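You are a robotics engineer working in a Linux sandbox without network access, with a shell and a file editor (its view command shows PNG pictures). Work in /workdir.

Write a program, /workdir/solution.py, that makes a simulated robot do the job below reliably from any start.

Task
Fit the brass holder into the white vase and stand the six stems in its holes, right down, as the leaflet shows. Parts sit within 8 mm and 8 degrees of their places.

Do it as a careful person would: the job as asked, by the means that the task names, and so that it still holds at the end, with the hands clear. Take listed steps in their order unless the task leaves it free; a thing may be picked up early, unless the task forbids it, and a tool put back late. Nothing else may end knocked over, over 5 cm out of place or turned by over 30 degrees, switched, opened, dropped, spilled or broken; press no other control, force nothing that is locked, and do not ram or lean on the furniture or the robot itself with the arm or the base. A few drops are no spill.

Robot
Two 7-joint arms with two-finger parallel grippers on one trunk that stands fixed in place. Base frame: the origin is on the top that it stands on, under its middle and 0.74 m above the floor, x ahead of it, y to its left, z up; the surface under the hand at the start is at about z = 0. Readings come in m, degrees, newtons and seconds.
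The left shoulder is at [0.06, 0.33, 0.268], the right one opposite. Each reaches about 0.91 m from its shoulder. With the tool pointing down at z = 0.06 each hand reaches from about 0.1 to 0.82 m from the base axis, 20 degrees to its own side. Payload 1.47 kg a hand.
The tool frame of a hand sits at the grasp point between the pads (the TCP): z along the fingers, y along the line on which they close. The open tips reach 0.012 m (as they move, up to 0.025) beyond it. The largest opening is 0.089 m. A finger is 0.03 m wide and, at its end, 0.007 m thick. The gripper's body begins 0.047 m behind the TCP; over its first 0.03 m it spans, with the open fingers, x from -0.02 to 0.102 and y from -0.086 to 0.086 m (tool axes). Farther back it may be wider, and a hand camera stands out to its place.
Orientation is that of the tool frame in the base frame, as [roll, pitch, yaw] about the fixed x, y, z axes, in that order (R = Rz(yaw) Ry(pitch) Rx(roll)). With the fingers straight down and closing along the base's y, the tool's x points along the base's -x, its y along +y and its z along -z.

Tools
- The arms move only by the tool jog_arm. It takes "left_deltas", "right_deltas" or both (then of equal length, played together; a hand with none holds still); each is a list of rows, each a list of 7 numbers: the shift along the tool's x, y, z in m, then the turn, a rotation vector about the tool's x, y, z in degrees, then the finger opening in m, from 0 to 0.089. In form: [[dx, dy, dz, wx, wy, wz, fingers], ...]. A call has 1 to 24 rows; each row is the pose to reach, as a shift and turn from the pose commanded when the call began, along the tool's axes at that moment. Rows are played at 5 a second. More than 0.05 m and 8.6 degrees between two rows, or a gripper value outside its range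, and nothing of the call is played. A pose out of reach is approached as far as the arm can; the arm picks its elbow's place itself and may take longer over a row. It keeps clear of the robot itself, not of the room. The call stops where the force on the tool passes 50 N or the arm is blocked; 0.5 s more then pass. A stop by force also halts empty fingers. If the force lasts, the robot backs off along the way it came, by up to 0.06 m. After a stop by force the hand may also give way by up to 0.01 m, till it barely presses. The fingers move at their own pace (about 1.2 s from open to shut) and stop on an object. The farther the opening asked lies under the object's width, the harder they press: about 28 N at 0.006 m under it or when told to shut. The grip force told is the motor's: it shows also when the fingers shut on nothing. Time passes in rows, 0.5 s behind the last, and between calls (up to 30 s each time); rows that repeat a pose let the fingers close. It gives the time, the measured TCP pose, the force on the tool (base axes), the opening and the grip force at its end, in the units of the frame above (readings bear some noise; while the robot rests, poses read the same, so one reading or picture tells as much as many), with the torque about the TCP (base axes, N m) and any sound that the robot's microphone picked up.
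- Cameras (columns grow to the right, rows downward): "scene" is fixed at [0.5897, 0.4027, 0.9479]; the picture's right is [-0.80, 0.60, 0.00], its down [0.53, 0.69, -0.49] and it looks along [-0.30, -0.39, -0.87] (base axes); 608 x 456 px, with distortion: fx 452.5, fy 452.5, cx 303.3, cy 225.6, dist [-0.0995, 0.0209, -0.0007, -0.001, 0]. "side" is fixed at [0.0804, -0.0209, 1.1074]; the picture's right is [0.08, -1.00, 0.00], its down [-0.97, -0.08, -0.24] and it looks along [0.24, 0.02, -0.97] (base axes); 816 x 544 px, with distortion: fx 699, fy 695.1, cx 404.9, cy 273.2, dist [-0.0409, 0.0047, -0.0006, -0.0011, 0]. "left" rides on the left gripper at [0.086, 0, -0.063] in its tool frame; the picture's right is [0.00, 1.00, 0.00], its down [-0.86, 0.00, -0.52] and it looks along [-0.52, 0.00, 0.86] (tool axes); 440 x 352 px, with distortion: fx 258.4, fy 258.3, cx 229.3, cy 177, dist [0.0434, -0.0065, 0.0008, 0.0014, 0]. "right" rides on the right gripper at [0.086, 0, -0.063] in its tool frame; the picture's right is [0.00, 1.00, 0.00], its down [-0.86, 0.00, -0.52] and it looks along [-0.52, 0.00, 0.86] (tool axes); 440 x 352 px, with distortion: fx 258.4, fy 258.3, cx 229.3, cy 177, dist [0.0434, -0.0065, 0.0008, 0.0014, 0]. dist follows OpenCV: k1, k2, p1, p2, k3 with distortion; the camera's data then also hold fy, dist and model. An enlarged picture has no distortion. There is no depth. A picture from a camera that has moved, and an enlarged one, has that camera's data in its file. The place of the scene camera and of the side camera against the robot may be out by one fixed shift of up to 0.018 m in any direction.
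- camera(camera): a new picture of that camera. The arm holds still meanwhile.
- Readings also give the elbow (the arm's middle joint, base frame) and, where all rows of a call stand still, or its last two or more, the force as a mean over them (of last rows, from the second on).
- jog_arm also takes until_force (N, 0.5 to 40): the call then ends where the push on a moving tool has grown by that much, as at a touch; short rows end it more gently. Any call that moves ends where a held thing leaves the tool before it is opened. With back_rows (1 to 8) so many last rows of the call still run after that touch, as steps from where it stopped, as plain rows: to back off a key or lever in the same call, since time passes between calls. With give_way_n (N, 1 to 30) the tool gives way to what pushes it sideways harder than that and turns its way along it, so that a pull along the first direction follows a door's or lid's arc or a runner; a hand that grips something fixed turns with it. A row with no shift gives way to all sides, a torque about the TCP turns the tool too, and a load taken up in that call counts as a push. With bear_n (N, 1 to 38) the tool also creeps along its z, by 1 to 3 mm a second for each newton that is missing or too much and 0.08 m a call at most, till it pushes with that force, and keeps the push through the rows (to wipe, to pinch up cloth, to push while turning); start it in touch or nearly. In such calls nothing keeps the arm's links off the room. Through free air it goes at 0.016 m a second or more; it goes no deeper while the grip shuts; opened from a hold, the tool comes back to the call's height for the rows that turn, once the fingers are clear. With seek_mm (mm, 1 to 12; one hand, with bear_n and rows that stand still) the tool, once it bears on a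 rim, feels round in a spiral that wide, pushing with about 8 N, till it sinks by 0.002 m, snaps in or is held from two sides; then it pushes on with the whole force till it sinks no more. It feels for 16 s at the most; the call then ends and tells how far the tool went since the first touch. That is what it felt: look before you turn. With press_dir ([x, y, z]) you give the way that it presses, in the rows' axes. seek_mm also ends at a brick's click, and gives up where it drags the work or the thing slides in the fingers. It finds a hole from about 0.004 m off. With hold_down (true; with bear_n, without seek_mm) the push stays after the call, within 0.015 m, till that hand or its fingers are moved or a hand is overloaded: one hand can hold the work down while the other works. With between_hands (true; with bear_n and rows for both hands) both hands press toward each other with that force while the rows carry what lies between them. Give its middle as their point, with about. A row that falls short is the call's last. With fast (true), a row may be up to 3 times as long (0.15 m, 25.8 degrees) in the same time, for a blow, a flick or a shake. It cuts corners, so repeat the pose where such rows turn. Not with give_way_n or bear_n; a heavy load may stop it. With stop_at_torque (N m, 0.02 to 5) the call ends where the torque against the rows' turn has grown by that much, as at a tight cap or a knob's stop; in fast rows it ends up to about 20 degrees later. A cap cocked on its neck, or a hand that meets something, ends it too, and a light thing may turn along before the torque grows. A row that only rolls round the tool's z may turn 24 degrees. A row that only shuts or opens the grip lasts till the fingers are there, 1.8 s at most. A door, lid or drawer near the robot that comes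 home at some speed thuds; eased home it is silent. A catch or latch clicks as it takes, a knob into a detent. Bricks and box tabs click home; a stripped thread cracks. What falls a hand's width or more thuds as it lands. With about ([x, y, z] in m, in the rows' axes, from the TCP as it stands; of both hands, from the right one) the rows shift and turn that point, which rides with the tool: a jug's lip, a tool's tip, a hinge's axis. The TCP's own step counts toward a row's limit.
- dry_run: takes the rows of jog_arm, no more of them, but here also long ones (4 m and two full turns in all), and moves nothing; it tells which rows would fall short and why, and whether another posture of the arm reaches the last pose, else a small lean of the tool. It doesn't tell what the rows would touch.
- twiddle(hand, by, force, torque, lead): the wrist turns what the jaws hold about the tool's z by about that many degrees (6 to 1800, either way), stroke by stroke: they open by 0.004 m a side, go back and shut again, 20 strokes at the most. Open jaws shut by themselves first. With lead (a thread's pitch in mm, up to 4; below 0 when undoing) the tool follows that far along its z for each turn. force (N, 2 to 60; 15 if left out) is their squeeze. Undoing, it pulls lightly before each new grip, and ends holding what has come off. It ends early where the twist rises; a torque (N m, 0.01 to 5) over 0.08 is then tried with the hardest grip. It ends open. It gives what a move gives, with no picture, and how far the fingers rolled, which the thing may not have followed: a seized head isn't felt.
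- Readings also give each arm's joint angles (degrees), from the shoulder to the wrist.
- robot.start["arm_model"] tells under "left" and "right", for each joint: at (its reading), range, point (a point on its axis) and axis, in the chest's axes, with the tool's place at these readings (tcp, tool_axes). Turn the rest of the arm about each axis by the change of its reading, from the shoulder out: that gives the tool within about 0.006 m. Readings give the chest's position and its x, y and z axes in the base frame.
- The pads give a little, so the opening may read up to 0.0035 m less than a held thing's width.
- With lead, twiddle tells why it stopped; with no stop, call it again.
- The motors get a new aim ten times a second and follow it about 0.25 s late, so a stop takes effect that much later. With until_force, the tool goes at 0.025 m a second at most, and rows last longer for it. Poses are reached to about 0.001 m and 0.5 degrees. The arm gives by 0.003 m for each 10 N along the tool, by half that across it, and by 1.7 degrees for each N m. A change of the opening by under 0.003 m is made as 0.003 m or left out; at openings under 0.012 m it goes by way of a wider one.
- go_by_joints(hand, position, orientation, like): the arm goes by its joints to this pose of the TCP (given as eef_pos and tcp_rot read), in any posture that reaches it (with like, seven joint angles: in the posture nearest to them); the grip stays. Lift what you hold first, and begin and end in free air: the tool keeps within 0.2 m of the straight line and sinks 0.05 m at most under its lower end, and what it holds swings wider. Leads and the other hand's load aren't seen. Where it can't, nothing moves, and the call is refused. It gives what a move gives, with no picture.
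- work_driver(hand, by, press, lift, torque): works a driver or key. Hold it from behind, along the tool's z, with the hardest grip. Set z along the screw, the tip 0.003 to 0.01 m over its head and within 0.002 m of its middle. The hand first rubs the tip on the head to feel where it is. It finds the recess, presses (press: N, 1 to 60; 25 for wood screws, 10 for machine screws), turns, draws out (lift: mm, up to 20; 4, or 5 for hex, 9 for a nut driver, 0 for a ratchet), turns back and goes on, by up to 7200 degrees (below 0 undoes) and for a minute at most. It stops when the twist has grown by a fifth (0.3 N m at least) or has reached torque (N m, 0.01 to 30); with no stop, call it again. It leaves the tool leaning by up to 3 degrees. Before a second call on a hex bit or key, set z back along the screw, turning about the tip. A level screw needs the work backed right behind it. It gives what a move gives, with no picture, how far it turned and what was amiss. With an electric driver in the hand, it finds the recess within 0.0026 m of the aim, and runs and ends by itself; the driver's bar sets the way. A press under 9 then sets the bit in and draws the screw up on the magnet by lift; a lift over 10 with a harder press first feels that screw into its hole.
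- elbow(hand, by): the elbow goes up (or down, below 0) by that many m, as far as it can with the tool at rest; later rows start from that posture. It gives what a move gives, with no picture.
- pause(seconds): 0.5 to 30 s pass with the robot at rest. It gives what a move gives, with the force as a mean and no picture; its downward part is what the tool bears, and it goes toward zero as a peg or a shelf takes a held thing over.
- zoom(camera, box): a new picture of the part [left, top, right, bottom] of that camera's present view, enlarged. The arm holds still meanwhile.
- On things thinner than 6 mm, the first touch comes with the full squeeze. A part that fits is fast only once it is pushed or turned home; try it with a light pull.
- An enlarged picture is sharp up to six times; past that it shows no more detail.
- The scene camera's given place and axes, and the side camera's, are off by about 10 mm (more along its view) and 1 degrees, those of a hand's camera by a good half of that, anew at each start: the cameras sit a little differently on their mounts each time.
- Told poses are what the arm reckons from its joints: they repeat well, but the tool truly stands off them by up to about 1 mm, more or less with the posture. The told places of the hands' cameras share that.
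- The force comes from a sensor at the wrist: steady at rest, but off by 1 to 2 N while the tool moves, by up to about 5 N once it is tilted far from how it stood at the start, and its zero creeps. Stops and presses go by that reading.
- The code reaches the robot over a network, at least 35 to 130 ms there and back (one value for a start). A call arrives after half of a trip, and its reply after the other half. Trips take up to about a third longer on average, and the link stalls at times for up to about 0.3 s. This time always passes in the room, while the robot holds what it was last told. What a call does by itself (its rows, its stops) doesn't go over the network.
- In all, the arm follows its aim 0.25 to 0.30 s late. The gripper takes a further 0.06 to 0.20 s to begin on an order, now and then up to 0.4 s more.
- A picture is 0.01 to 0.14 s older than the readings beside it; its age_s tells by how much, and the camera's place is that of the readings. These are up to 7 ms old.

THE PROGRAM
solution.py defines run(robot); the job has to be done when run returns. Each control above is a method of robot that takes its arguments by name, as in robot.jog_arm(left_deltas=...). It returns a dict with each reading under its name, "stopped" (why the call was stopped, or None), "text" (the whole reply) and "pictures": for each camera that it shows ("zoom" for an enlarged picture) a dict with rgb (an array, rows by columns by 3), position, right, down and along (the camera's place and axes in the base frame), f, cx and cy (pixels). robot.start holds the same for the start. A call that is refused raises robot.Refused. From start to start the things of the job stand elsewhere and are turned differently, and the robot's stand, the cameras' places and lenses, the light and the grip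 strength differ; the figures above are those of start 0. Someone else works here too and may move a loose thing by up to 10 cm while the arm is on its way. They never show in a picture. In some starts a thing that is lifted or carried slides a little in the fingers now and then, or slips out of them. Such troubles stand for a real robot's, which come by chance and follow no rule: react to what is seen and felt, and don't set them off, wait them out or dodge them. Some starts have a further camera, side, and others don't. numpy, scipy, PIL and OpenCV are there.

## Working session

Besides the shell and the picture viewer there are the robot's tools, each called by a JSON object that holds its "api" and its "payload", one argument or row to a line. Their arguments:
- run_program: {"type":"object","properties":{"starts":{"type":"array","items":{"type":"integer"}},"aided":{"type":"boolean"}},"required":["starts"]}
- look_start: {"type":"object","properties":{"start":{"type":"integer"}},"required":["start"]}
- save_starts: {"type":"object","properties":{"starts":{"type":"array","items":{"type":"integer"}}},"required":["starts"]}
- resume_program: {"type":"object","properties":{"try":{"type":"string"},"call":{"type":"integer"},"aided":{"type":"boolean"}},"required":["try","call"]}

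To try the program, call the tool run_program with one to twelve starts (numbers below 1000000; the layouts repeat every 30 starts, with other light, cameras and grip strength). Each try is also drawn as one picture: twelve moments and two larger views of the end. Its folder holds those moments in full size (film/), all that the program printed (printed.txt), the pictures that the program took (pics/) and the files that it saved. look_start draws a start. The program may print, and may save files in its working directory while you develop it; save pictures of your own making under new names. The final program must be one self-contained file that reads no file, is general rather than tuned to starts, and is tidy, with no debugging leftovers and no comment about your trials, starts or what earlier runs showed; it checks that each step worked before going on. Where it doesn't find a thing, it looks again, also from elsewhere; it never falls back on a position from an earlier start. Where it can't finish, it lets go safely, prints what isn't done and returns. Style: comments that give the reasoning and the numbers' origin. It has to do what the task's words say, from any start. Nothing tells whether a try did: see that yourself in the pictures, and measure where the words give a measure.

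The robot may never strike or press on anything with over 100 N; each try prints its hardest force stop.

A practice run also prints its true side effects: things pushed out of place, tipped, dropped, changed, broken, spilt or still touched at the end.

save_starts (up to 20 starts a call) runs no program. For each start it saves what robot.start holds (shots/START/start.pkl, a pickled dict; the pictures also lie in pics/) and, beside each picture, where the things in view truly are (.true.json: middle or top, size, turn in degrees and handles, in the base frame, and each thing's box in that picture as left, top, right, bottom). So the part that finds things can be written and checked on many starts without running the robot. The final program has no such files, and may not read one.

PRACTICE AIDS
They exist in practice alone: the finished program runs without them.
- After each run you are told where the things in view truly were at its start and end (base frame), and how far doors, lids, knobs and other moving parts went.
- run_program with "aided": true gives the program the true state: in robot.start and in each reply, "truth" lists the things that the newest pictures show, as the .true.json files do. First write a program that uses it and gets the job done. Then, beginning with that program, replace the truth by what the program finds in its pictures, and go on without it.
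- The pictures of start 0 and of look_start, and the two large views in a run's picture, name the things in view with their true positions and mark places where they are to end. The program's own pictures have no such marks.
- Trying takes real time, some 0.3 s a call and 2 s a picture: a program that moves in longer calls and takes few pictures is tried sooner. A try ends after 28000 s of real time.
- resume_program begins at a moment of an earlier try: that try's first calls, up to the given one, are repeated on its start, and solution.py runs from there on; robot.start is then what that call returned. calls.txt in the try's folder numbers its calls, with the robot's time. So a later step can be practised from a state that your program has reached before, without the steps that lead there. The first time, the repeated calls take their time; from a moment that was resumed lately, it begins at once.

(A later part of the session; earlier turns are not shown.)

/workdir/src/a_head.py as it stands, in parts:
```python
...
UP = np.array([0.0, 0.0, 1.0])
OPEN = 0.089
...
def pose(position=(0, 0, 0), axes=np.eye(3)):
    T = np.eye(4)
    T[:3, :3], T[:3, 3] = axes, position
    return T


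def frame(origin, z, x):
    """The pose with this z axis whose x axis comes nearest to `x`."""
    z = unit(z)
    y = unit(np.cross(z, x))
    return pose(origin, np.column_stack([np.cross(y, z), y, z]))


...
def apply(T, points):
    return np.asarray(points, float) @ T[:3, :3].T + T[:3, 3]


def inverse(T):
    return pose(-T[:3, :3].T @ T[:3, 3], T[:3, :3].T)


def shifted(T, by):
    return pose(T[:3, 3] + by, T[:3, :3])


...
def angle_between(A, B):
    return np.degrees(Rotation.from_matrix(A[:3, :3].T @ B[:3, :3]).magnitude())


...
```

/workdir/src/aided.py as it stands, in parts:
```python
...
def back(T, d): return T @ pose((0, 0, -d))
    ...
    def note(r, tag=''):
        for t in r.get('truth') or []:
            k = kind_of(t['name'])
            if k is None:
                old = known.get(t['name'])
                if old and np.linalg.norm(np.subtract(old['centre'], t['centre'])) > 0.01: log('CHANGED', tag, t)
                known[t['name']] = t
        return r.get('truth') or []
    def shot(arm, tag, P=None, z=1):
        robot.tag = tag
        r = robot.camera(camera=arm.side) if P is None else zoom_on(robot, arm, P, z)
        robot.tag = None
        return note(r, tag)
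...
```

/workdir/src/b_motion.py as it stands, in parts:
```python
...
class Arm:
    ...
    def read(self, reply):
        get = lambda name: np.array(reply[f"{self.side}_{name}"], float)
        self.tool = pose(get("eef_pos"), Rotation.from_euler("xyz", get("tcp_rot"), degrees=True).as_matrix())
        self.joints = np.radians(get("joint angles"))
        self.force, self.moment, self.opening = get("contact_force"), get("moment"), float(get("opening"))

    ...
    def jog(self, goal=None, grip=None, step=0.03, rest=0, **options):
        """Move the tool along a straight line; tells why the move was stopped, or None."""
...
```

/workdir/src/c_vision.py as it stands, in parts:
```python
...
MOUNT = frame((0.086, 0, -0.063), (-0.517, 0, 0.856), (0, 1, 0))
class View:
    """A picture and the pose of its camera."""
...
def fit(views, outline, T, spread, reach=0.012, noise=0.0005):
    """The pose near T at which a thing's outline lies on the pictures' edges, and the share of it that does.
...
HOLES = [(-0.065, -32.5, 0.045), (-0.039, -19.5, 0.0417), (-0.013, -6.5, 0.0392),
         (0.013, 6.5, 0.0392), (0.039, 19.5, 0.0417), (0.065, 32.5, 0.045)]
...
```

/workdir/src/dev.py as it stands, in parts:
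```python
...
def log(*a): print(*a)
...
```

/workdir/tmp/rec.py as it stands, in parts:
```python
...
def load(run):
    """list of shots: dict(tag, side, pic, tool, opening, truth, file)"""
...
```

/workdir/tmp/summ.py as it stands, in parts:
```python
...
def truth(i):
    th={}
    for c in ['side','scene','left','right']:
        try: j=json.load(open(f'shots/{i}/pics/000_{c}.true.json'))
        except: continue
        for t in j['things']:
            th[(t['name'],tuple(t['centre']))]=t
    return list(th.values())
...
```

```bash
cd /workdir; cat src/c_vision.py; cat src/dev.py; cat src/aided.py
```

```text
# ------------------------------------------------------------------ vision

# A hand camera in its tool frame (x right, y down, z along its view), as the data sheet has it.
MOUNT = frame((0.086, 0, -0.063), (-0.517, 0, 0.856), (0, 1, 0))


class View:
    """A picture and the pose of its camera."""

    def __init__(self, picture, camera):
        self.rgb = np.asarray(picture["rgb"], np.float32)
        self.size = np.array(self.rgb.shape[1::-1])
        self.camera, self.eye = camera, camera[:3, 3]
        self.f = np.array([picture["f"], picture.get("fy", picture["f"])])
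        self.centre = np.array([picture["cx"], picture["cy"]])
        self.dist = picture.get("dist", np.zeros(5))

    def project(self, points):
        local = apply(inverse(self.camera), points)
        x, y = np.moveaxis(np.clip(local[..., :2] / np.maximum(local[..., 2:], 1e-6), -1.5, 1.5), -1, 0)
        (k1, k2, p1, p2, k3), r2 = self.dist, x * x + y * y
        radial = 1 + r2 * (k1 + r2 * (k2 + r2 * k3))
        return self.centre + self.f * np.stack([x * radial + 2 * p1 * x * y + p2 * (r2 + 2 * x * x),
                                                y * radial + 2 * p2 * x * y + p1 * (r2 + 2 * y * y)], -1)

    def shows(self, points):
        pixels = self.project(points)
        return ((pixels > 1) & (pixels < self.size - 2)).all(-1)

    def colours(self, points):
        pixels = self.project(points).astype(np.float32)
        flat = pixels.reshape(-1, pixels.shape[-2], 2)
        return cv2.remap(self.rgb, flat, None, cv2.INTER_LINEAR, borderMode=cv2.BORDER_REPLICATE).reshape(
            pixels.shape[:-1] + (3,))

    def pixel(self, point):
        """The size of a pixel at that place."""
        return apply(inverse(self.camera), point)[..., 2] / self.f[0]


def edge(a, b, sign=0, pitch=0.003):
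    """Samples of a straight edge: middle, half length as a vector, and whether its left is
    brighter (1), darker (-1) or just other (0) than its right."""
    a, b = np.array(a, float), np.array(b, float)
    count = max(2, round(np.linalg.norm(b - a) / pitch))
    half = (b - a) / count / 2
    return np.c_[np.linspace(a + half, b - half, count), np.tile(half, (count, 1)), np.full(count, sign)]


def contrasts(view, T, edges, offsets):
    """How the colour changes across each edge sample at these offsets, and how a motion of T shifts the sample."""
    edges = edges[view.shows(apply(T, edges[:, :3]))]
    if not len(edges):
        return np.zeros((0, len(offsets))), np.zeros((0, 6))
    point, half, sign = edges[:, :3], edges[:, 3:6], edges[:, 6:]
    across = unit(np.cross(half, point - apply(inverse(T), view.eye)))
    grid = (point[:, None, None] + across[:, None, None] * offsets[:, None]
            + half[:, None, None] * np.linspace(-0.8, 0.8, 5)[:, None, None])
    blur = max(0.8, 0.8 * np.median(view.pixel(apply(T, point))) / (offsets[1] - offsets[0]))
    step = 2.5 * blur * ndimage.gaussian_filter1d(view.colours(apply(T, grid)).mean(1), blur, axis=1, order=1, mode="nearest")
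    height = np.where(sign, np.maximum(0, sign * step.sum(2) / np.sqrt(3)), np.linalg.norm(step, axis=2))
    return height, np.c_[across, np.cross(point, across)]


def fit(views, outline, T, spread, reach=0.012, noise=0.0005):
    """The pose near T at which a thing's outline lies on the pictures' edges, and the share of it that does.

    `outline` gives the edge samples for a camera's place in the thing's frame; `spread` is the
    uncertainty of T along and about its own axes, `noise` that of a sample. Many guesses slide to the nearest edges; the
    best one is refined on a finer scale."""
    spread, moved = np.array(spread, float), np.zeros(6)
    for reach, guesses in ((reach, 200), (0.003, 30), (0.0015, 1)):
        offsets = np.linspace(-reach, reach, 81)
        step, index = reach / 40, np.arange(81)
        height, J = (np.concatenate(part) for part in zip(*[
            contrasts(view, T, outline(apply(inverse(T), view.eye)), offsets) for view in views]))
        if len(J) < 12:
            return T, 0.0
        before, after = np.roll(height, 1, 1), np.roll(height, -1, 1)
        peak = (height >= before) & (height > after) & (height > 7) & (index % 80 > 0)
        exact = offsets + step * (after - before) / np.maximum(2 * (2 * height - before - after), 1e-6)
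        strength = np.where(peak, height / (height + 20), 0).astype(np.float32)
        rows = np.arange(len(J))
        x = np.random.default_rng(0).normal(0, 1, (guesses, 6)) * np.minimum(spread, reach / 2 / np.abs(J).max(0).clip(1e-3))
        x[0] = 0
        for width in (6, 3, 1.5) if guesses > 1 else (10, 6):
            pull = strength[:, None, :] * np.exp(-0.5 * ((index - index[:, None]) / width) ** 2).astype(np.float32)
            best, weight = pull.argmax(2), pull.max(2)
            for _ in range(4):
                at = np.clip(np.rint(x @ J.T / step).astype(int) + 40, 0, 80)
                w = weight[rows, at] / (noise if guesses == 1 else 0.0005) ** 2
                target = np.where(w > 0, exact[rows, best[rows, at]], 0)
                x = np.linalg.solve((J.T * w[:, None]) @ J + np.diag(spread ** -2.0),
                                    ((w * target) @ J - moved / spread ** 2)[..., None])[..., 0]
        k = np.argmax(weight[rows, at].sum(1) - 0.5 * (((moved + x) / spread) ** 2).sum(1))
        T, moved = nudged(T, x[k]), moved + x[k]
    return T, float(np.mean((np.abs(target[k] - J @ x[k]) < 0.0005) & (weight[rows, at[k]] > 0.05)))


def finger_outline(eye=None):
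    """The silhouette of the fully open fingers in the tool frame: the pad's end and far side, the finger's back and tip."""
    lines = np.array([[(0.011, 0.0445, 0.0117), (-0.011, 0.0445, 0.0117)],
                      [(-0.0146, 0.0445, 0.007), (-0.0146, 0.0444, -0.022)],
                      [(0.0157, 0.0514, -0.004), (0.0157, 0.0514, 0.010)],
                      [(0.0081, 0.0581, -0.024), (0.0081, 0.058, -0.011)],
                      [(0.0157, 0.0505, 0.0106), (0.0157, 0.047, 0.0106)]])
    return np.concatenate([edge(a, b, -1, 0.0012) for a, b in np.r_[lines, lines[:, ::-1] * (1, -1, 1)]])


# The holder's frame is at the middle of its top. Its holes, from close pictures: the place along
# the plate, the outward tilt in degrees, and the depth along the bore as felt with a stem.
PLATE = np.array([0.166, 0.052, 0.014])
HOLES = [(-0.065, -32.5, 0.045), (-0.039, -19.5, 0.0417), (-0.013, -6.5, 0.0392),
         (0.013, 6.5, 0.0392), (0.039, 19.5, 0.0417), (0.065, 32.5, 0.045)]
RIMS = np.array([[0.0132, 0.0046, 0.0045], [0.0398, 0.005, 0.0046], [0.0661, 0.0052, 0.0048]])


def holder_outline(eye):
    """The plate's edges and the holes' rims that show from there."""
    middle, half = np.array([0, 0, -PLATE[2] / 2]), PLATE / 2
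    edges = []
    for i, j, k in ((0, 1, 2), (1, 2, 0), (2, 0, 1)):
        for signs in itertools.product((-1, 1), repeat=2):
            centre = middle.copy()
            centre[[j, k]] += signs * half[[j, k]]
            # How wide the two faces at this edge look; the edges of a face seen as a mere line blur together.
            facing = signs * unit(eye - centre)[[j, k]] * PLATE[[k, j]]
            if facing.max() > 0.001 and not ((facing > 0.0001) & (facing < 0.001)).any():
                along = np.eye(3)[i] * (half[i] - 0.001)
                edges.append(edge(centre - along, centre + along, pitch=0.004 if i == 0 else 0.002))
    if unit(eye)[2] > 0.2:
        angles = np.arange(12) * np.pi / 6
        ring = np.c_[np.cos(angles), np.sin(angles), np.zeros(12)]
        for x, a, b in np.r_[RIMS, RIMS * (-1, 1, 1)]:
            edges.append(np.c_[ring * (a, b, 0) + (x, 0, 0), np.cross(UP, ring) * (a, b, 0) * 0.12, np.zeros(12)])
    return np.concatenate(edges)


# The vase's frame is at the middle of its rim.
VASE = np.array([0.168, 0.056, 0.085])
RIM = np.array([0.0051, 0.0037, 0.0089])


def vase_outline(eye):
    """The rim is rounded, so only its silhouettes are sharp: the outer edge of a far wall, the inner of a near one."""
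    edges = []
    for i, sign in itertools.product((0, 1), (1, -1)):
        out = sign * np.eye(3)[i]
        along = np.cross(UP, out)
        for side, radius, wall in ((1, RIM[0], VASE[i] / 2), (-1, RIM[1], VASE[i] / 2 - RIM[2])):
            if side * (eye @ out - wall) < 0:
                centre = (wall - side * radius) * out - radius * UP
                touch = centre + side * radius * unit(np.cross(along, eye - centre))
                half = side * along * (VASE[1 - i] / 2 - 0.013)
                edges.append(edge(touch - half, touch + half, 1, 0.004 if i else 0.0015))
    return np.concatenate(edges)


def stalk_outline(radius, first, last):
    """The two sides of a stalk between these distances from its foot; its frame has z from the foot to the head."""
    def outline(eye):
        side = radius * unit(np.cross(UP, eye))
        return np.concatenate([edge(s + first * UP, s + last * UP, pitch=0.0015) for s in (side, -side)])
    return outline


import pickle as _pickle
np.set_printoptions(suppress=True, linewidth=200)
def log(*a): print(*a)
class Recorder:
    """Development only: keeps every reply (without its pixels) with the number of the call."""
    def __init__(s, robot):
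        s.robot, s.start, s.Refused, s.n, s.calls, s.tag = robot, robot.start, robot.Refused, 0, [], None
        s.keep('start', {}, robot.start)
    def keep(s, name, kw, r):
        r = dict(r)
        r['pictures'] = {k: {a: b for a, b in p.items() if a != 'rgb'} for k, p in r.get('pictures', {}).items()}
        s.calls.append(dict(n=s.n, name=name, kw=kw, reply=r, tag=s.tag))
    def save(s):
        _pickle.dump(s.calls, open('record.pkl', 'wb'))
    def __getattr__(s, name):
        def call(**kw):
            s.n += 1
            r = getattr(s.robot, name)(**kw)
            s.keep(name, kw, r)
            return r
        return call
def why(arm, q, close=None, tips=None, other=None):
    T, links = arm.chain.links(q); links = links[0]; out = []
    body, tp = carried(T[0], BODY), carried(T[0], arm.tips() if tips is None else tips)
    for pre, B in (('L', links), ('B', body), ('T', tp)):
        for i, b in enumerate(B):
            b = b[None]
            out.append((round(float(gaps(b, arm.other.balls(other))), 3), pre + str(i), 'other'))
            if pre == 'L' and i < 2: continue
            if pre != 'L': out.append((round(float(gaps(b, links[:7])) + 0.02, 3), pre + str(i), 'self'))
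            elif i >= 7: out.append((round(float(gaps(b, links[:2])) + 0.02, 3), pre + str(i), 'self'))
            for n, t in arm.room.things.items():
                if not (pre == 'T' and close and n in close): out.append((round(float(gaps(b, t)), 3), pre + str(i), n))
            r = Room(); r.leaflet = arm.room.leaflet; r.things = {0: np.array([[9, 9, 9, 0.]])}
            out.append((round(float(r.gap(b, -1)), 3), pre + str(i), 'leaflet'))
            r.leaflet = None
            out.append((round(float(r.gap(b, 0.055 if close is None or pre == 'L' else 0.015 if pre == 'B' else -1)), 3), pre + str(i), 'floor'))
            r.boxes = arm.room.boxes
            if not (pre == 'T' and close and 'vase' in close): out.append((round(float(r.gap(b, -1)), 3), pre + str(i), 'box'))
    return sorted(out, key=lambda o: o[0])[:3]

HOLES = [(-0.065, -32.5), (-0.039, -19.5), (-0.013, -6.5), (0.013, 6.5), (0.039, 19.5), (0.065, 32.5)]
PAIRS = {"long": (2, 3), "flower": (1, 4), "short": (0, 5)}
LENGTH = {"long": 0.269, "flower": 0.205, "short": 0.204}
LEAN, HOLD = 40.0, 0.088
def grasp_of(lean):
    c, s = np.cos(np.radians(lean)), np.sin(np.radians(lean))
    return frame((0, 0, HOLD), (-c, 0, -s), (s, 0, -c)) @ pose((0, 0, -0.012))
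DOWN = np.diag([-1., 1, -1])
def stem_balls(kind):
    n = LENGTH[kind]
    if kind == 'flower':
        return np.r_[beads((0, 0, 0.003), (0, 0, n - 0.03), 0.004, 14), [(0, 0, n - 0.012, 0.012)]]
    return np.r_[beads((0, 0, 0.003), (0, 0, n - 0.09), 0.004, 11), beads((0, 0, n - 0.072), (0, 0, n - 0.012), 0.019, 4)]
def kind_of(n): return 'long' if 'long' in n else 'short' if 'short' in n else 'flower' if 'flower' in n else None
def hole_pose(H, k, side=90):
    x, a = HOLES[k]
    return H @ pose((x, 0, 0), turn((0, 1, 0), a)) @ spun(UP, side + (0 if x > 0 else 180))
SIDES = [90, -90, 105, -105, 75, -75, 60, -60, 45, -45, 30, -30, 15, -15, 0]
def back(T, d): return T @ pose((0, 0, -d))
def place_ways(H, k, grasp):
    ways = []
    for side in SIDES:
        at = lambda z: hole_pose(H, k, side) @ pose((0, 0, z)) @ grasp
        ways.append([at(0.006) @ pose((0.018, 0, -0.052)), at(0.006), at(-0.042), back(at(-0.042), 0.06)])
    return ways, [0.012 * abs(abs(s) - 90) for s in SIDES]
def pick_ways(S, GRASP):
    ways = []
    for roll in (0, 15, -15):
        for side in (0.05, -0.05):
            g = S @ spun(UP, roll) @ GRASP
            ways.append([shifted(g, 0.08 * UP + side * S[:3, 1]), shifted(g, 0.08 * UP), g, shifted(g, 0.09 * UP)])
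    return ways, [0, 0, 1.5, 1.5, 1.5, 1.5]
MOUNT = frame((0.086, 0, -0.063), (-0.517, 0, 0.856), (0, 1, 0))
def view_from(arm, at):
    arm.travel([[frame(at, -UP, heading(90 + y)) @ inverse(MOUNT)] for y in (0, 25, -25, 60, -60)], [0, 0.5, 0.5, 1.5, 1.5])
def zoom_on(robot, arm, P, z):
    c = apply(inverse(arm.tool @ MOUNT), P); u, v = 229.3 + 258.4 * c[0] / c[2], 177 + 258.4 * c[1] / c[2]
    a, b = 220 / z, 176 / z
    u = min(max(u, a), 440 - a); v = min(max(v, b), 352 - b)
    return robot.zoom(camera=arm.side, box=[round(u - a), round(v - b), round(u + a), round(v + b)])
def run(robot):
    robot = Recorder(robot)
    try: job(robot)
    except Trouble as e: print('TROUBLE', e)
    finally: robot.save()
def job(robot):
    room = Room(); L = Arm(robot, 'left', room); R = Arm(robot, 'right', room); L.other = R; R.other = L
    known = {}; stems = []
    def note(r, tag=''):
        for t in r.get('truth') or []:
            k = kind_of(t['name'])
            if k is None:
                old = known.get(t['name'])
                if old and np.linalg.norm(np.subtract(old['centre'], t['centre'])) > 0.01: log('CHANGED', tag, t)
                known[t['name']] = t
        return r.get('truth') or []
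    def shot(arm, tag, P=None, z=1):
        robot.tag = tag
        r = robot.camera(camera=arm.side) if P is None else zoom_on(robot, arm, P, z)
        robot.tag = None
        return note(r, tag)
    get = lambda n: [t for k, t in known.items() if n in k][0]
    def lying(t):
        k = kind_of(t['name']); d = heading(t['yaw'] + 90)
        return frame(np.array(t['centre']) - d * LENGTH[k] / 2, d, UP)
    T0 = note(robot.start)
    lf = get('leaflet'); ax = heading(lf['yaw'] + 90)
    room.leaflet = frame(np.array([*lf['centre'][:2], 0]) - 0.0965 * ax, UP, ax)
    def vase():
        v = get('white'); V = frame([*v['centre'][:2], 0], UP, heading(v['yaw']))
        room.boxes['vase'] = (shifted(V, 0.05 * UP), (0.168, 0.056, 0.1)); return V
    V = vase()
    for arm in (L, R):
        for y in (-0.045, 0.045): shot(arm, 'finger_open', apply(arm.tool, (0, y, -0.005)), 3)
        arm.jog(grip=0.0); shot(arm, 'finger_shut', apply(arm.tool, (0, 0, 0.005)), 3); arm.jog(grip=OPEN)
    seen = list(T0)
    for arm, spots in ((L, [(0.36, 0.12, 0.4), (0.30, 0.30, 0.38)]), (R, [(0.42, -0.12, 0.42), (0.36, -0.35, 0.38), (0.30, -0.53, 0.38)])):
        for at in spots:
            view_from(arm, at); seen += shot(arm, 'survey')
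        if arm is L: L.park()
    todo = {}
    for t in seen:
        if kind_of(t['name']) and not any(np.linalg.norm(np.subtract(t['centre'], o['centre'])) < 0.01 for o in todo.values()):
            todo[len(todo)] = t
    log('stems', len(todo))
    for i, t in todo.items(): room.things[i] = carried(lying(t), stem_balls(kind_of(t['name'])))
    for attempt in range(4):
        h = get('holder'); H = frame([*h['centre'][:2], h['centre'][2] + 0.023], UP, heading(h['yaw']))
        G = [H @ pose((0, 0, 0.011), turn(UP, y) @ DOWN) for y in (0, 180)]
        ways = [[g @ pose((0, s, -0.1)), back(g, 0.1), g] for g in G for s in (0.06, -0.06)]
        R.jog(grip=0.072)
        w = ways[R.travel(ways, close=())]
        shot(R, 'holder_side'); R.jog(w[1], rest=1); shot(R, 'holder_over')
        if np.linalg.norm(np.subtract(get('holder')['centre'], h['centre'])) > 0.004: continue
        R.jog(w[2], rest=1); shot(R, 'holder_around'); R.jog(grip=0.0); shot(R, 'holder_gripped'); R.jog(shifted(w[2], 0.12 * UP))
        shot(R, 'holder_lifted'); log('holder lifted', get('holder'))
        if R.opening < 0.04: continue
        R.load = beads((-0.06, 0, 0.035), (0.06, 0, 0.035), 0.035, 5)
        for again in range(3):
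            V = vase()
            G = [V @ pose((0, 0, 0.099 + 0.011), turn(UP, y) @ DOWN) for y in (0, 180)]
            ways = [[g @ pose((0, s, -0.11)), g @ pose((0, -s, -0.11)), back(g, 0.06), g] for g in G for s in (0.11, -0.11)]
            w = ways[R.travel(ways, close=('vase',))]
            shot(R, 'vase_a'); R.jog(w[1], rest=1); shot(R, 'vase_b')
            if distance(vase(), V) < 0.004: break
        log('holder carried', get('holder'), R.tool[:3, 3], R.opening)
        if R.opening < 0.04: R.load = NOTHING; continue
        R.jog(w[2]); R.jog(back(w[3], 0.036), rest=1); shot(R, 'holder_pre'); log('holder pre', get('holder'), get('white'))
        R.jog(back(w[3], -0.004), step=0.004, until_force=5)
        if R.tool[2, 3] > 0.114:
            log('JAMMED'); R.jog(back(R.aim, 0.002)); R.jog(rest=4, bear_n=12, seek_mm=3)
        R.jog(grip=0.075); R.load = NOTHING; R.jog(shifted(R.aim, 0.1 * UP)); shot(R, 'holder_seated')
        log('holder seated', get('holder'), get('white'))
        break
    def holder():
        V = vase(); return shifted(V, 0.099 * UP)
    last = R; free = list(range(6))
    def cheapest(arm, ways, extra, **setting):
        found = arm.postures(ways, near=READY, other=ASIDE, **setting)
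        return min([c + extra[w] for c, w, _ in found], default=99)
    for kind, holes in PAIRS.items():
        balls = stem_balls(kind)
        H = holder(); ids = [i for i, t in todo.items() if kind_of(t['name']) == kind]
        options = []
        for lean, penalty in ((40, 0), (30, 1.5), (45, 1.5)):
            GRASP = grasp_of(lean); tips = np.r_[finger_balls(0.02), carried(inverse(GRASP), balls)]
            place = {}
            for k in holes:
                sibling = 5 - k; room.things['sibling'] = carried(hole_pose(H, sibling) @ pose((0, 0, -0.04)), balls)
                for arm in (L, R): place[arm, k] = cheapest(arm, *place_ways(H, k, GRASP), close=('vase',), tips=tips)
            room.things['sibling'] = np.concatenate([carried(hole_pose(H, k) @ pose((0, 0, -0.04)), balls) for k in holes])
            pick = {(arm, i): cheapest(arm, *pick_ways(lying(todo[i]), GRASP), close=(i,), tips=finger_balls(0.03)) for arm in (L, R) for i in ids}
            del room.things['sibling']
            log('costs', kind, lean, {(a.side[0], k): round(c, 1) for (a, k), c in place.items()}, {(a.side[0], k): round(c, 1) for (a, k), c in pick.items()})
            options += [(pick[arm, i] + place[arm, k] + penalty, arm.side, i, k, lean) for arm in (L, R) for i in ids for k in holes]
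            plans = [[min(o for o in options if o[2:4] == (i, k)) for i, k in zip(ids, hs)] for hs in (holes, holes[::-1])]
            plan = min(plans, key=lambda p: sum(s[0] for s in p))
            if max(s[0] for s in plan) < 11: break
        for _, side, i, k, lean in sorted(plan, key=lambda s: s[1] != last.side):
            GRASP = grasp_of(lean)
            arm = L if side == 'left' else R
            if last is not arm: last.park()
            last = arm
            for attempt in range(3):
                t = todo[i]; S = lying(t)
                arm.jog(grip=0.03)
                ways, extra = pick_ways(S, GRASP); w = ways[arm.travel(ways, extra, close=(i,))]
                shot(arm, 'stem_side'); arm.jog(w[1], rest=1); T = shot(arm, 'stem_over')
                T += note(robot.camera(camera='scene'))
                same = [o for o in T if o['name'] == t['name'] and o['tilt'] > 60 and not any(j != i and np.linalg.norm(np.subtract(o['centre'], p['centre'])) < 0.005 for j, p in todo.items())]
                if same and np.linalg.norm(np.subtract(same[0]['centre'], t['centre'])) > 0.004:
                    log('STEM MOVED', t, same[0]); todo[i] = same[0]; room.things[i] = carried(lying(same[0]), balls); continue
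                break
            arm.jog(w[2], rest=1); shot(arm, 'stem_around'); arm.jog(grip=0.0)
            mid = lambda: apply(arm.tool @ inverse(GRASP), (0, 0, 0.03))
            shot(arm, 'stem_gripped', mid(), 3)
            del room.things[i], todo[i]
            arm.jog(w[3]); T = shot(arm, 'stem_lifted', mid(), 3)
            def inhand(T, tag):
                E = arm.tool @ inverse(GRASP)
                near = sorted([o for o in T if o['name'] == t['name']], key=lambda o: np.linalg.norm(apply(inverse(E), o['centre']) - (0, 0, LENGTH[kind] / 2)))
                if near: log('INHAND', tag, kind, ((apply(inverse(E), near[0]['centre']) - (0, 0, LENGTH[kind] / 2)) * 1000).round(1), 'tilt', near[0]['tilt'], round(np.degrees(np.arccos(E[2, 2])), 1), 'op', arm.opening, near[0] if arm.opening < 0.002 else '')
            inhand(T, 'lifted')
            arm.load = carried(inverse(GRASP), balls)
            for again in range(3):
                if arm.opening < 0.002: break
                H = holder(); ways, extra = place_ways(H, k, GRASP); j = arm.travel(ways, extra, close=('vase',)); w = ways[j]
                T = shot(arm, 'hole_look'); inhand(T, 'look')
                if distance(holder(), H) < 0.003: break
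            if arm.opening < 0.002:
                log('DROPPED', [o for o in note(robot.camera(camera='scene')) if o['name'] == t['name']]); arm.load = NOTHING
                arm.jog(grip=OPEN); view_from(arm, (0.34, -0.3 if arm is R else 0.15, 0.45)); shot(arm, 'search'); continue
            M = hole_pose(H, k, SIDES[j]); log('SIDE', (SIDES[j], lean) if lean != 40 else SIDES[j])
            shot(arm, 'hole_zoom', H[:3, 3], 1.6); shot(arm, 'stem_zoom', mid(), 3)
            arm.jog(w[1], rest=1); inhand(shot(arm, 'hole_pre', M[:3, 3], 2.5), 'pre')
            arm.jog(M @ pose((0, 0, -0.052)) @ GRASP, step=0.004, until_force=4)
            log('DEPTH', kind, k, (inverse(M) @ arm.tool @ inverse(GRASP))[:3, 3].round(4))
            inhand(shot(arm, 'hole_in'), 'in')
            arm.jog(grip=0.02); arm.load = NOTHING; arm.jog(back(arm.aim, 0.06)); shot(arm, 'hole_out')
            room.things['hole', k] = carried(M @ pose((0, 0, -0.04)), balls)
    last.park()
    for t in note(robot.camera(camera='scene')): log(t)
```

```bash
cd /workdir; cat tmp/rec.py; cat tmp/vis.py; cat tmp/m.py; cat tmp/summ.py; cat tmp/mock.py; ls runs; ls tmp
```

```text
import pickle,glob,cv2,numpy as np,os
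def load(run):
    """list of shots: dict(tag, side, pic, tool, opening, truth, file)"""
    from scipy.spatial.transform import Rotation
    calls=pickle.load(open(f'runs/{run}/record.pkl','rb'))
    files=sorted(f for f in glob.glob(f'runs/{run}/pics/*.png') if not os.path.basename(f).startswith('000_'))
    out=[]; state={}; k=0
    for c in calls:
        r=c['reply']
        for s in ('left','right'):
            if s+'_eef_pos' in r:
                T=np.eye(4); T[:3,3]=r[s+'_eef_pos']; T[:3,:3]=Rotation.from_euler('xyz',r[s+'_tcp_rot'],degrees=True).as_matrix()
                state[s]=(T,r[s+'_opening'])
        for name,p in r['pictures'].items():
            if c['name']=='start': f=f'runs/{run}/pics/000_{name}.png'; side=name
            else: f=files[k]; k+=1; side=c['kw']['camera']
            out.append(Shot(tag=c['tag'] or c['name'],side=side,meta=p,file=f,n=c['n'],truth=r.get('truth'),tool=state.get(side,(None,))[0],opening=state.get(side,(0,0))[1],run=run))
    return out
class Shot:
    def __init__(s,**k): s.__dict__.update(k)
    @property
    def pic(s): return dict(s.meta,rgb=cv2.imread(s.file)[...,::-1].copy())
    def thing(s,n): 
        t=[t for t in s.truth or [] if n in t['name']]; return t[0] if t else None
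import sys,pickle,glob,os,time; sys.path.insert(0,'tmp')
exec(open('src/a_head.py').read()); exec(open('src/c_vision.py').read()); np.set_printoptions(suppress=True,precision=2,linewidth=200)
from rec import *
def draw(view,T,edges,name=None,scale=2,im=None,col=(0,0,255)):
    if im is None: im=cv2.resize(view.rgb[...,::-1].astype(np.uint8),None,fx=scale,fy=scale,interpolation=cv2.INTER_CUBIC)
    for u,v in view.project(apply(T,edges[:,:3])): cv2.circle(im,(int(((u+.5)*scale-.5)*16),int(((v+.5)*scale-.5)*16)),12,col,-1,cv2.LINE_AA,4)
    if name: cv2.imwrite(name,im)
    return im
def six(T): return np.r_[T[:3,3]*1000,Rotation.from_matrix(T[:3,:3]).as_rotvec(degrees=True)]
def matches(view,T,E,reach=0.0012):
    """indices of samples, and measured points (world) on their edges"""
    idx=np.flatnonzero(view.shows(apply(T,E[:,:3]))); off=np.linspace(-reach*2,reach*2,161)
    h,J=contrasts(view,T,E[idx],off); h=h[:,40:121]; off=off[40:121]; k=h.argmax(1); r=np.arange(len(k)); ok=(k>0)&(k<80)&(h.max(1)>12); k=k.clip(1,79)
    d=off[k]+(off[1]-off[0])*(h[r,k+1]-h[r,k-1])/np.maximum(2*(2*h[r,k]-h[r,k+1]-h[r,k-1]),1e-6)
    return idx[ok],apply(T,E[idx,:3]+J[:,:3]*d[:,None])[ok],d[ok]
def sheet(ims,name,ncol):
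    h=max(i.shape[0] for i in ims); w=max(i.shape[1] for i in ims); ims=[np.pad(i,((0,h-i.shape[0]),(0,w-i.shape[1]),(0,0))) for i in ims]
    while len(ims)%ncol: ims.append(ims[0]*0)
    cv2.imwrite(name,np.vstack([np.hstack(ims[i:i+ncol]) for i in range(0,len(ims),ncol)]))
def mounts(S):
    M={}
    for side in ('left','right'):
        v=[View(s.pic,MOUNT) for s in S if s.side==side and s.tag=='start']
        T,q=fit(v,finger_outline,np.eye(4),[0.006]*3+[0.008]*3,0.02)
        v=[View(s.pic,MOUNT) for s in S if s.side==side and s.tag=='finger_open']
        T2,q2=fit(v,finger_outline,T,[0.002]*3+[0.01]*3,0.004,0.0001)
        M[side]=inverse(T2)@MOUNT
        if VERB: print(side,six(inverse(MOUNT)@inverse(T)@MOUNT),round(q,2),six(inverse(MOUNT)@M[side]),round(q2,2))
    return M
VERB=True
def true_holder(t):
    return frame(np.array(t['centre'])+(0,0,0.023),UP,heading(t['yaw']))
def true_vase(t):
    return frame([*t['centre'][:2],0.085],UP,heading(t['yaw']))
import cv2,numpy as np,sys
out=sys.argv[1]; ncol=int(sys.argv[2]); W=int(sys.argv[3])
ims=[]
for f in sys.argv[4:]:
    im=cv2.imread(f); s=W/im.shape[1]; im=cv2.resize(im,None,fx=s,fy=s,interpolation=cv2.INTER_AREA if s<1 else cv2.INTER_CUBIC)
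    cv2.putText(im,f.split('/')[-1][:-4],(3,14),0,0.5,(0,0,255),1)
    ims.append(im)
H=max(i.shape[0] for i in ims)
ims=[np.pad(i,((0,H-i.shape[0]),(0,max(0,W-i.shape[1])),(0,0)))[:,:W] for i in ims]
while len(ims)%ncol: ims.append(ims[0]*0)
cv2.imwrite(out,np.vstack([np.hstack(ims[i:i+ncol]) for i in range(0,len(ims),ncol)]))
import json,pickle,glob
def truth(i):
    th={}
    for c in ['side','scene','left','right']:
        try: j=json.load(open(f'shots/{i}/pics/000_{c}.true.json'))
        except: continue
        for t in j['things']:
            th[(t['name'],tuple(t['centre']))]=t
    return list(th.values())
if __name__=='__main__':
  for i in range(30):
    s=pickle.load(open(f'shots/{i}/start.pkl','rb'))
    T=truth(i)
    o=f'{i:2d} '
    for n in ['white vase','brass stem holder','vase parts board','vase fittings board','vase leaflet']:
        for t in T:
            if t['name']==n: o+=f"{n.split()[-1][:4]} {t['centre'][0]:.3f} {t['centre'][1]:6.3f} {t['yaw']:4.0f}"+(f" t{t['tilt']}" if 'holder' in n else '')+' | '
    print(o,len(T), s['left_eef_pos'][2], s['right_eef_pos'][2])
import pickle,sys,time
src=''.join(open(f'src/{n}.py').read() for n in ['a_head','b_motion','dev','aided']); exec(src)
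sys.path.insert(0,'tmp')
from summ import truth as TR
class Mock:
    class Refused(Exception): pass
    def __init__(s,i):
        s.start=pickle.load(open(f'shots/{i}/start.pkl','rb')); s.start['truth']=s.T=TR(i)
        s.c={k:Chain(s.start,k) for k in ['left','right']}; s.q={k:s.c[k].at.copy() for k in s.c}; s.n=0; s.tag=None
    def rep(s):
        r={'t':0,'stopped':None,'text':'','truth':s.T}
        for k in s.c:
            T=s.c[k].forward(s.q[k])[0][0]
            r.update({k+'_eef_pos':T[:3,3],k+'_tcp_rot':Rotation.from_matrix(T[:3,:3]).as_euler('xyz',degrees=True),k+'_joint angles':np.degrees(s.q[k]),k+'_contact_force':[0,0,0],k+'_moment':[0,0,0],k+'_opening':0.05})
        return r
    def camera(s,**k): return {'truth':s.T}
    zoom=camera
    def go_by_joints(s,hand,position,orientation,like): s.q[hand]=np.radians(like); s.n+=1; return s.rep()
    def jog_arm(s,left_deltas=None,right_deltas=None,**kw):
        k='left' if left_deltas else 'right'; T=s.c[k].forward(s.q[k])[0][0]
        rows=left_deltas or right_deltas
        if 'until_force' in kw: rows=rows[:-2]
        for r in rows:
            g=T@pose(r[:3],Rotation.from_rotvec(r[3:6],degrees=True).as_matrix())
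            for _ in range(4): s.q[k]=s.q[k]+s.c[k].toward(s.q[k],g)[0][0]
        if rows[-1][6]==0 and g[2,3]<0.06:
            s.T.remove(min([t for t in s.T if kind_of(t['name'])],key=lambda t:np.linalg.norm((np.array(t['centre'])-g[:3,3])[:2]*[0.3,1])))
        return s.rep()
_tr=Arm.travel
def tr(self,ways,extra=None,**k):
    try: return _tr(self,ways,extra,**k)
    except Trouble:
        print('here',np.degrees(self.joints).round(),why(self,self.joints))
        for j,w in enumerate(ways):
            o=[]
            for P in w:
                q,ok=self.chain.solve(READY+self.rng.normal(0,1,(200,7)),P); q=q[ok]
                if len(q): g=self.gap(q,**k); b=q[g.argmax()]; o.append((np.degrees(b).round().astype(int).tolist(),why(self,b,**k)[0]))
                else: o.append(None)
            print(j,min([x for x in o if x],key=lambda x:x[1][0]) if all(o) else o)
        raise
Arm.travel=tr
for i in map(int,sys.argv[1:]):
    out=[]; costs=[]
    def log(*a):
        if len(a)>1 and isinstance(a[1],str) and a[1]=='travel choice': out.append(f'{a[0][0]}{a[4]:.0f}')
        if a[0]=='SIDE': out.append(f'[{a[1]}]')
        if a[0]=='costs': costs.append(str(a[1:]).replace('np.float64','').replace("'",''))
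    t=time.time(); m=Mock(i)
    try: job(m); e='ok'
    except Trouble as x: e=str(x); print('\n'.join(costs))
    print(i,e,m.n,round(time.time()-t),' '.join(out[5:]),flush=True)
002_start1
004_start0
005_start3
006_start0
007_start0
008_start1
009_start32
009_start37
009_start41
a.txt
b.txt
fing.npy
fing.py
kin.py
leaf.py
m.py
m1.png
m2.png
mock.py
mont.py
o0.png
o3.png
o5.png
o6.png
overlay.py
rec.py
summ.py
t1.py
t2.py
tri.py
vis.py
```

```bash
cd /workdir; export OMP_NUM_THREADS=1 OPENBLAS_NUM_THREADS=1; cat > tmp/ls.py <<'E'
exec(open('tmp/vis.py').read())
S=load(sys.argv[1]); tags=sys.argv[2].split(',')
fs=[s.file for s in S if s.tag in tags]
print(' '.join(fs))
E
python tmp/m.py tmp/m1.png 3 520 $(python tmp/ls.py 009_start37 survey,start)
```

```text
(no output)
```

View /workdir/tmp/m1.png

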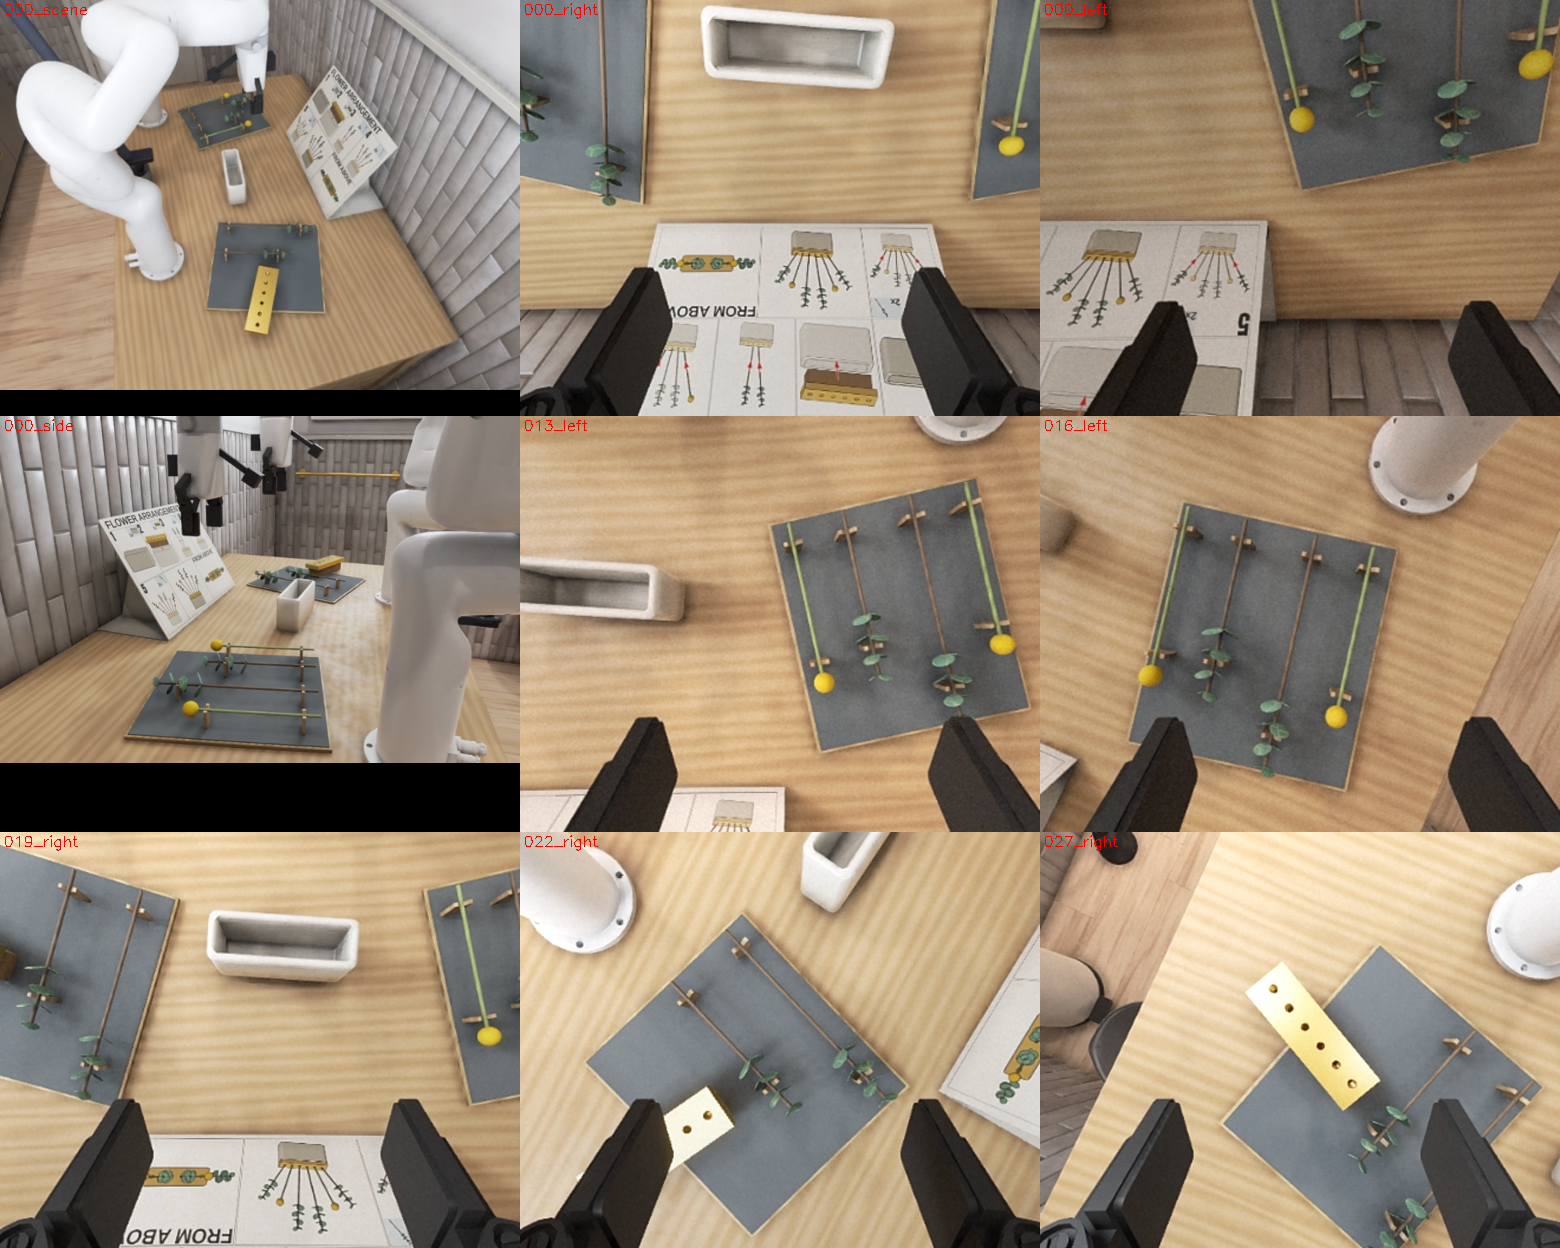

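```bash
cd /workdir; export OMP_NUM_THREADS=1 OPENBLAS_NUM_THREADS=1; cat > tmp/ext.py <<'E'
import sys; sys.path.insert(0,'tmp')
from summ import truth
import numpy as np, cv2
im=np.full((700,1300,3),255,np.uint8)
P=lambda p:(int(650-p[1]*900),int(650-p[0]*900))
for y in np.arange(-0.7,0.71,0.1): cv2.line(im,P((0,y)),P((0.7,y)),(220,220,220)); cv2.putText(im,f'{y:.1f}',P((-0.03,y+0.02)),0,0.4,(0,0,0))
for x in np.arange(0,0.71,0.1): cv2.line(im,P((x,-0.7)),P((x,0.7)),(220,220,220)); cv2.putText(im,f'{x:.1f}',P((x,0.72)),0,0.4,(0,0,0))
names=set()
for i in range(30):
    for t in truth(i):
        names.add(t['name'])
        c=np.array(t['centre']); a=np.radians(t['yaw']); d=np.array([np.cos(a),np.sin(a),0]); e=np.array([-d[1],d[0],0])
        n=t['name']
        if 'long' in n: L,col,v=0.269,(0,100,0),e
        elif 'short' in n: L,col,v=0.204,(0,200,0),e
        elif 'flower' in n: L,col,v=0.205,(0,200,255),e
        elif 'holder' in n: L,col,v=0.166,(0,0,255),d
        elif 'white' in n: L,col,v=0.168,(255,0,0),d
        elif 'leaflet' in n: L,col,v=0.35,(0,0,0),d; c=c-0.0965*e
        else: continue
        cv2.line(im,P(c-v*L/2),P(c+v*L/2),col,1,cv2.LINE_AA)
cv2.imwrite('tmp/m1.png',im); print(names)
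print(truth(0)[:3])
E
python tmp/ext.py
```

```text
{'long eucalyptus sprig', 'vase parts board', 'vase fittings board', 'short eucalyptus sprig', 'yellow drumstick flower', 'brass stem holder', 'vase leaflet', 'white vase'}
[{'name': 'white vase', 'centre': [0.432, -0.086, 0.043], 'size': [0.168, 0.056, 0.085], 'yaw': 66.0, 'tilt': 0, 'foot_top_z': [0.0, 0.085], 'box': [198, 87, 332, 184]}, {'name': 'brass stem holder', 'centre': [0.31, -0.479, 0.032], 'size': [0.166, 0.052, 0.046], 'yaw': 71.0, 'tilt': 0, 'foot_top_z': [0.009, 0.055], 'box': [-3, 33, 15, 84]}, {'name': 'yellow drumstick flower', 'centre': [0.274, 0.37, 0.036], 'size': [0.024, 0.024, 0.205], 'yaw': -84.0, 'tilt': 90, 'foot_top_z': [0.024, 0.048]}]
```

View /workdir/tmp/m1.png

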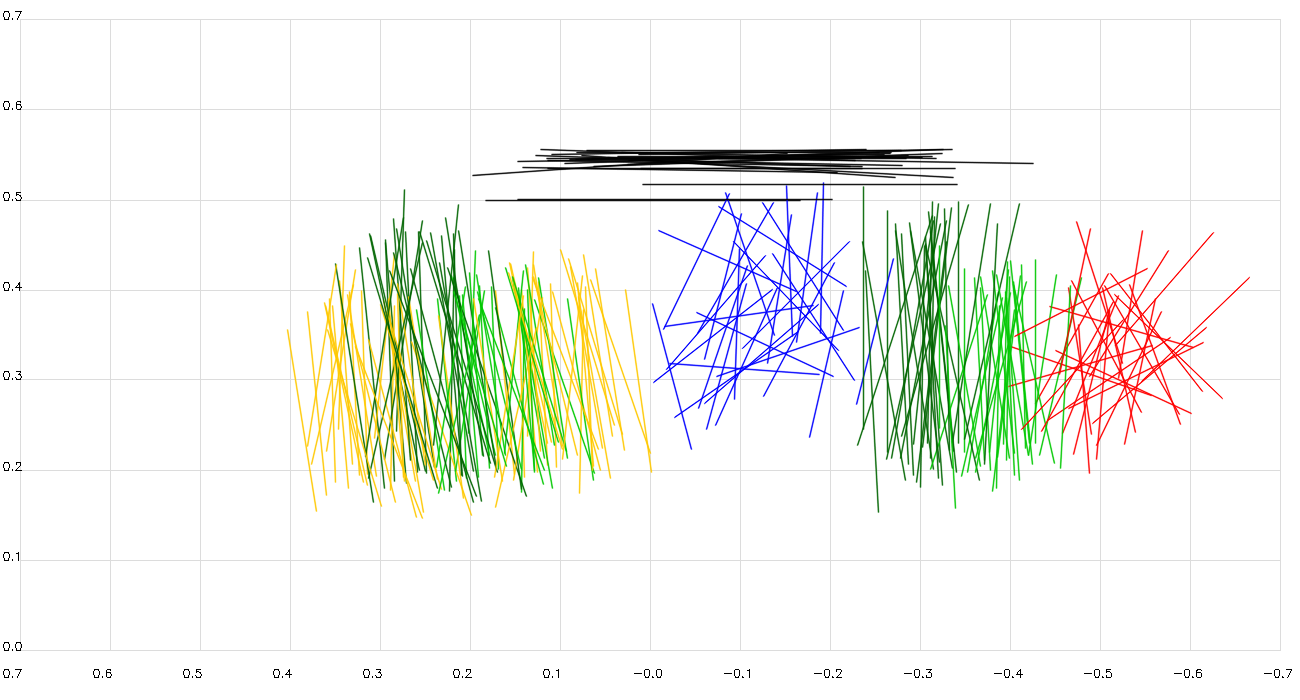

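```bash
cd /workdir; export OMP_NUM_THREADS=1 OPENBLAS_NUM_THREADS=1; cp src/aided.py tmp/aided_old.py; python - <<'E'
s=open('src/aided.py').read()
s=s.replace("HOLES = [(-0.065, -32.5), (-0.039, -19.5), (-0.013, -6.5), (0.013, 6.5), (0.039, 19.5), (0.065, 32.5)]\n","")
s=s.replace("x, a = HOLES[k]","x, a, _ = HOLES[k]")
s=s.replace("MOUNT = frame((0.086, 0, -0.063), (-0.517, 0, 0.856), (0, 1, 0))\n","")
s=s.replace("inverse(arm.tool @ MOUNT), P)","inverse(arm.tool @ arm.mount), P)")
s=s.replace("""        robot.tag = None
        return note(r, tag)""","""        robot.tag = None
        arm.pic = list(r['pictures'].values())[0]; arm.view = View(arm.pic, arm.tool @ arm.mount)
        return note(r, tag)""")
s=s.replace("""        for y in (-0.045, 0.045): shot(arm, 'finger_open', apply(arm.tool, (0, y, -0.005)), 3)
        arm.jog(grip=0.0); shot(arm, 'finger_shut', apply(arm.tool, (0, 0, 0.005)), 3); arm.jog(grip=OPEN)
""","""        T, q = fit([View(robot.start['pictures'][arm.side], MOUNT)], finger_outline, np.eye(4), [0.006] * 3 + [0.008] * 3, 0.02)
        arm.mount = inverse(T) @ MOUNT; vs = []
        for y in (-0.045, 0.045): shot(arm, 'finger_open', apply(arm.tool, (0, y, -0.003)), 3); vs.append(View(arm.pic, MOUNT))
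        T, q2 = fit(vs, finger_outline, T, [0.002] * 3 + [0.01] * 3, 0.004, 0.0001)
        arm.mount = inverse(T) @ MOUNT; log('MOUNT', arm.side, round(q, 2), round(q2, 2), (T[:3, 3] * 1000).round(1))
""")
s=s.replace("((L, [(0.36, 0.12, 0.4), (0.30, 0.30, 0.38)]), (R, [(0.42, -0.12, 0.42), (0.36, -0.35, 0.38), (0.30, -0.53, 0.38)]))","((L, [(0.38, 0.10, 0.42), (0.38, 0.30, 0.42)]), (R, [(0.40, -0.12, 0.42), (0.38, -0.33, 0.42), (0.36, -0.53, 0.42)]))")
s=s.replace("""        shot(R, 'holder_side'); R.jog(w[1], rest=1); shot(R, 'holder_over')
""","""        shot(R, 'holder_side'); va = R.view; R.jog(w[1], rest=1); shot(R, 'holder_over')
""")
s=s.replace("""        R.jog(w[2], rest=1); shot(R, 'holder_around'); R.jog(grip=0.0); shot(R, 'holder_gripped'); R.jog(shifted(w[2], 0.12 * UP))
""","""        Hm, q = fit([va, R.view], holder_outline, H, [0.004] * 3 + [0.06, 0.08, 0.04]); log('HFIT', q, (inverse(H) @ Hm).round(4)[:3])
        g = Hm @ inverse(H) @ w[2]; R.jog(back(g, 0.05))
        R.jog(g, rest=1); shot(R, 'holder_around'); R.jog(grip=0.0); shot(R, 'holder_gripped'); R.jog(shifted(g, 0.12 * UP))
        held = inverse(g) @ Hm
        def inhand_holder(tag):
            T, q = fit([R.view], holder_outline, R.tool @ held, [0.005, 0.001, 0.005, 0.04, 0.1, 0.02]); T = inverse(R.tool) @ T
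            log('HELD', tag, round(q, 2), ((inverse(held) @ T)[:3, 3] * 1000).round(1), Rotation.from_matrix((inverse(held) @ T)[:3, :3]).as_rotvec(degrees=True).round(1), R.opening); return T
""")
s=s.replace("shot(R, 'holder_lifted'); log('holder lifted', get('holder'))","shot(R, 'holder_lifted'); log('holder lifted', get('holder')); inhand_holder('lifted')")
s=s.replace("""[[g @ pose((0, s, -0.11)), g @ pose((0, -s, -0.11)), back(g, 0.06), g] for g in G for s in (0.11, -0.11)]""","""[[g @ pose((0.015, s, -0.13)), g @ pose((0.015, -s, -0.13)), back(g, 0.06), g] for g in G for s in (0.115, -0.115)]""")
s=s.replace("shot(R, 'vase_a'); R.jog(w[1], rest=1); shot(R, 'vase_b')","shot(R, 'vase_a'); va = R.view; inhand_holder('a'); R.jog(w[1], rest=1); shot(R, 'vase_b'); now = inhand_holder('b')")
s=s.replace("""        R.jog(w[2]); R.jog(back(w[3], 0.036), rest=1); shot(R, 'holder_pre'); log('holder pre', get('holder'), get('white'))
        R.jog(back(w[3], -0.004), step=0.004, until_force=5)
        if R.tool[2, 3] > 0.114:
""","""        Vm, q = fit([va, R.view], vase_outline, shifted(V, 0.085 * UP), [0.004, 0.004, 0.001, 0.002, 0.002, 0.04]); log('VFIT', q, ((inverse(V) @ Vm)[:3, 3] * 1000).round(1))
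        seat = min([frame([*Vm[:2, 3], 0.099], UP, s * Vm[:3, 0]) @ inverse(now) for s in (1, -1)], key=lambda g: angle_between(g, w[3]))
        R.jog(shifted(seat, 0.06 * UP)); R.jog(shifted(seat, 0.037 * UP), rest=1); shot(R, 'holder_pre'); log('holder pre', get('holder'), get('white')); inhand_holder('pre')
        R.jog(shifted(seat, -0.006 * UP), step=0.004, until_force=15)
        log('SEAT', (R.tool[:3, 3] - seat[:3, 3]) * 1000)
        if R.tool[2, 3] > seat[2, 3] + 0.004:
""")
open('src/aided.py','w').write(s)
E
cat src/a_head.py src/b_motion.py src/c_vision.py src/dev.py src/aided.py > solution.py; python -c "import solution"
```

```text
(no output)
```

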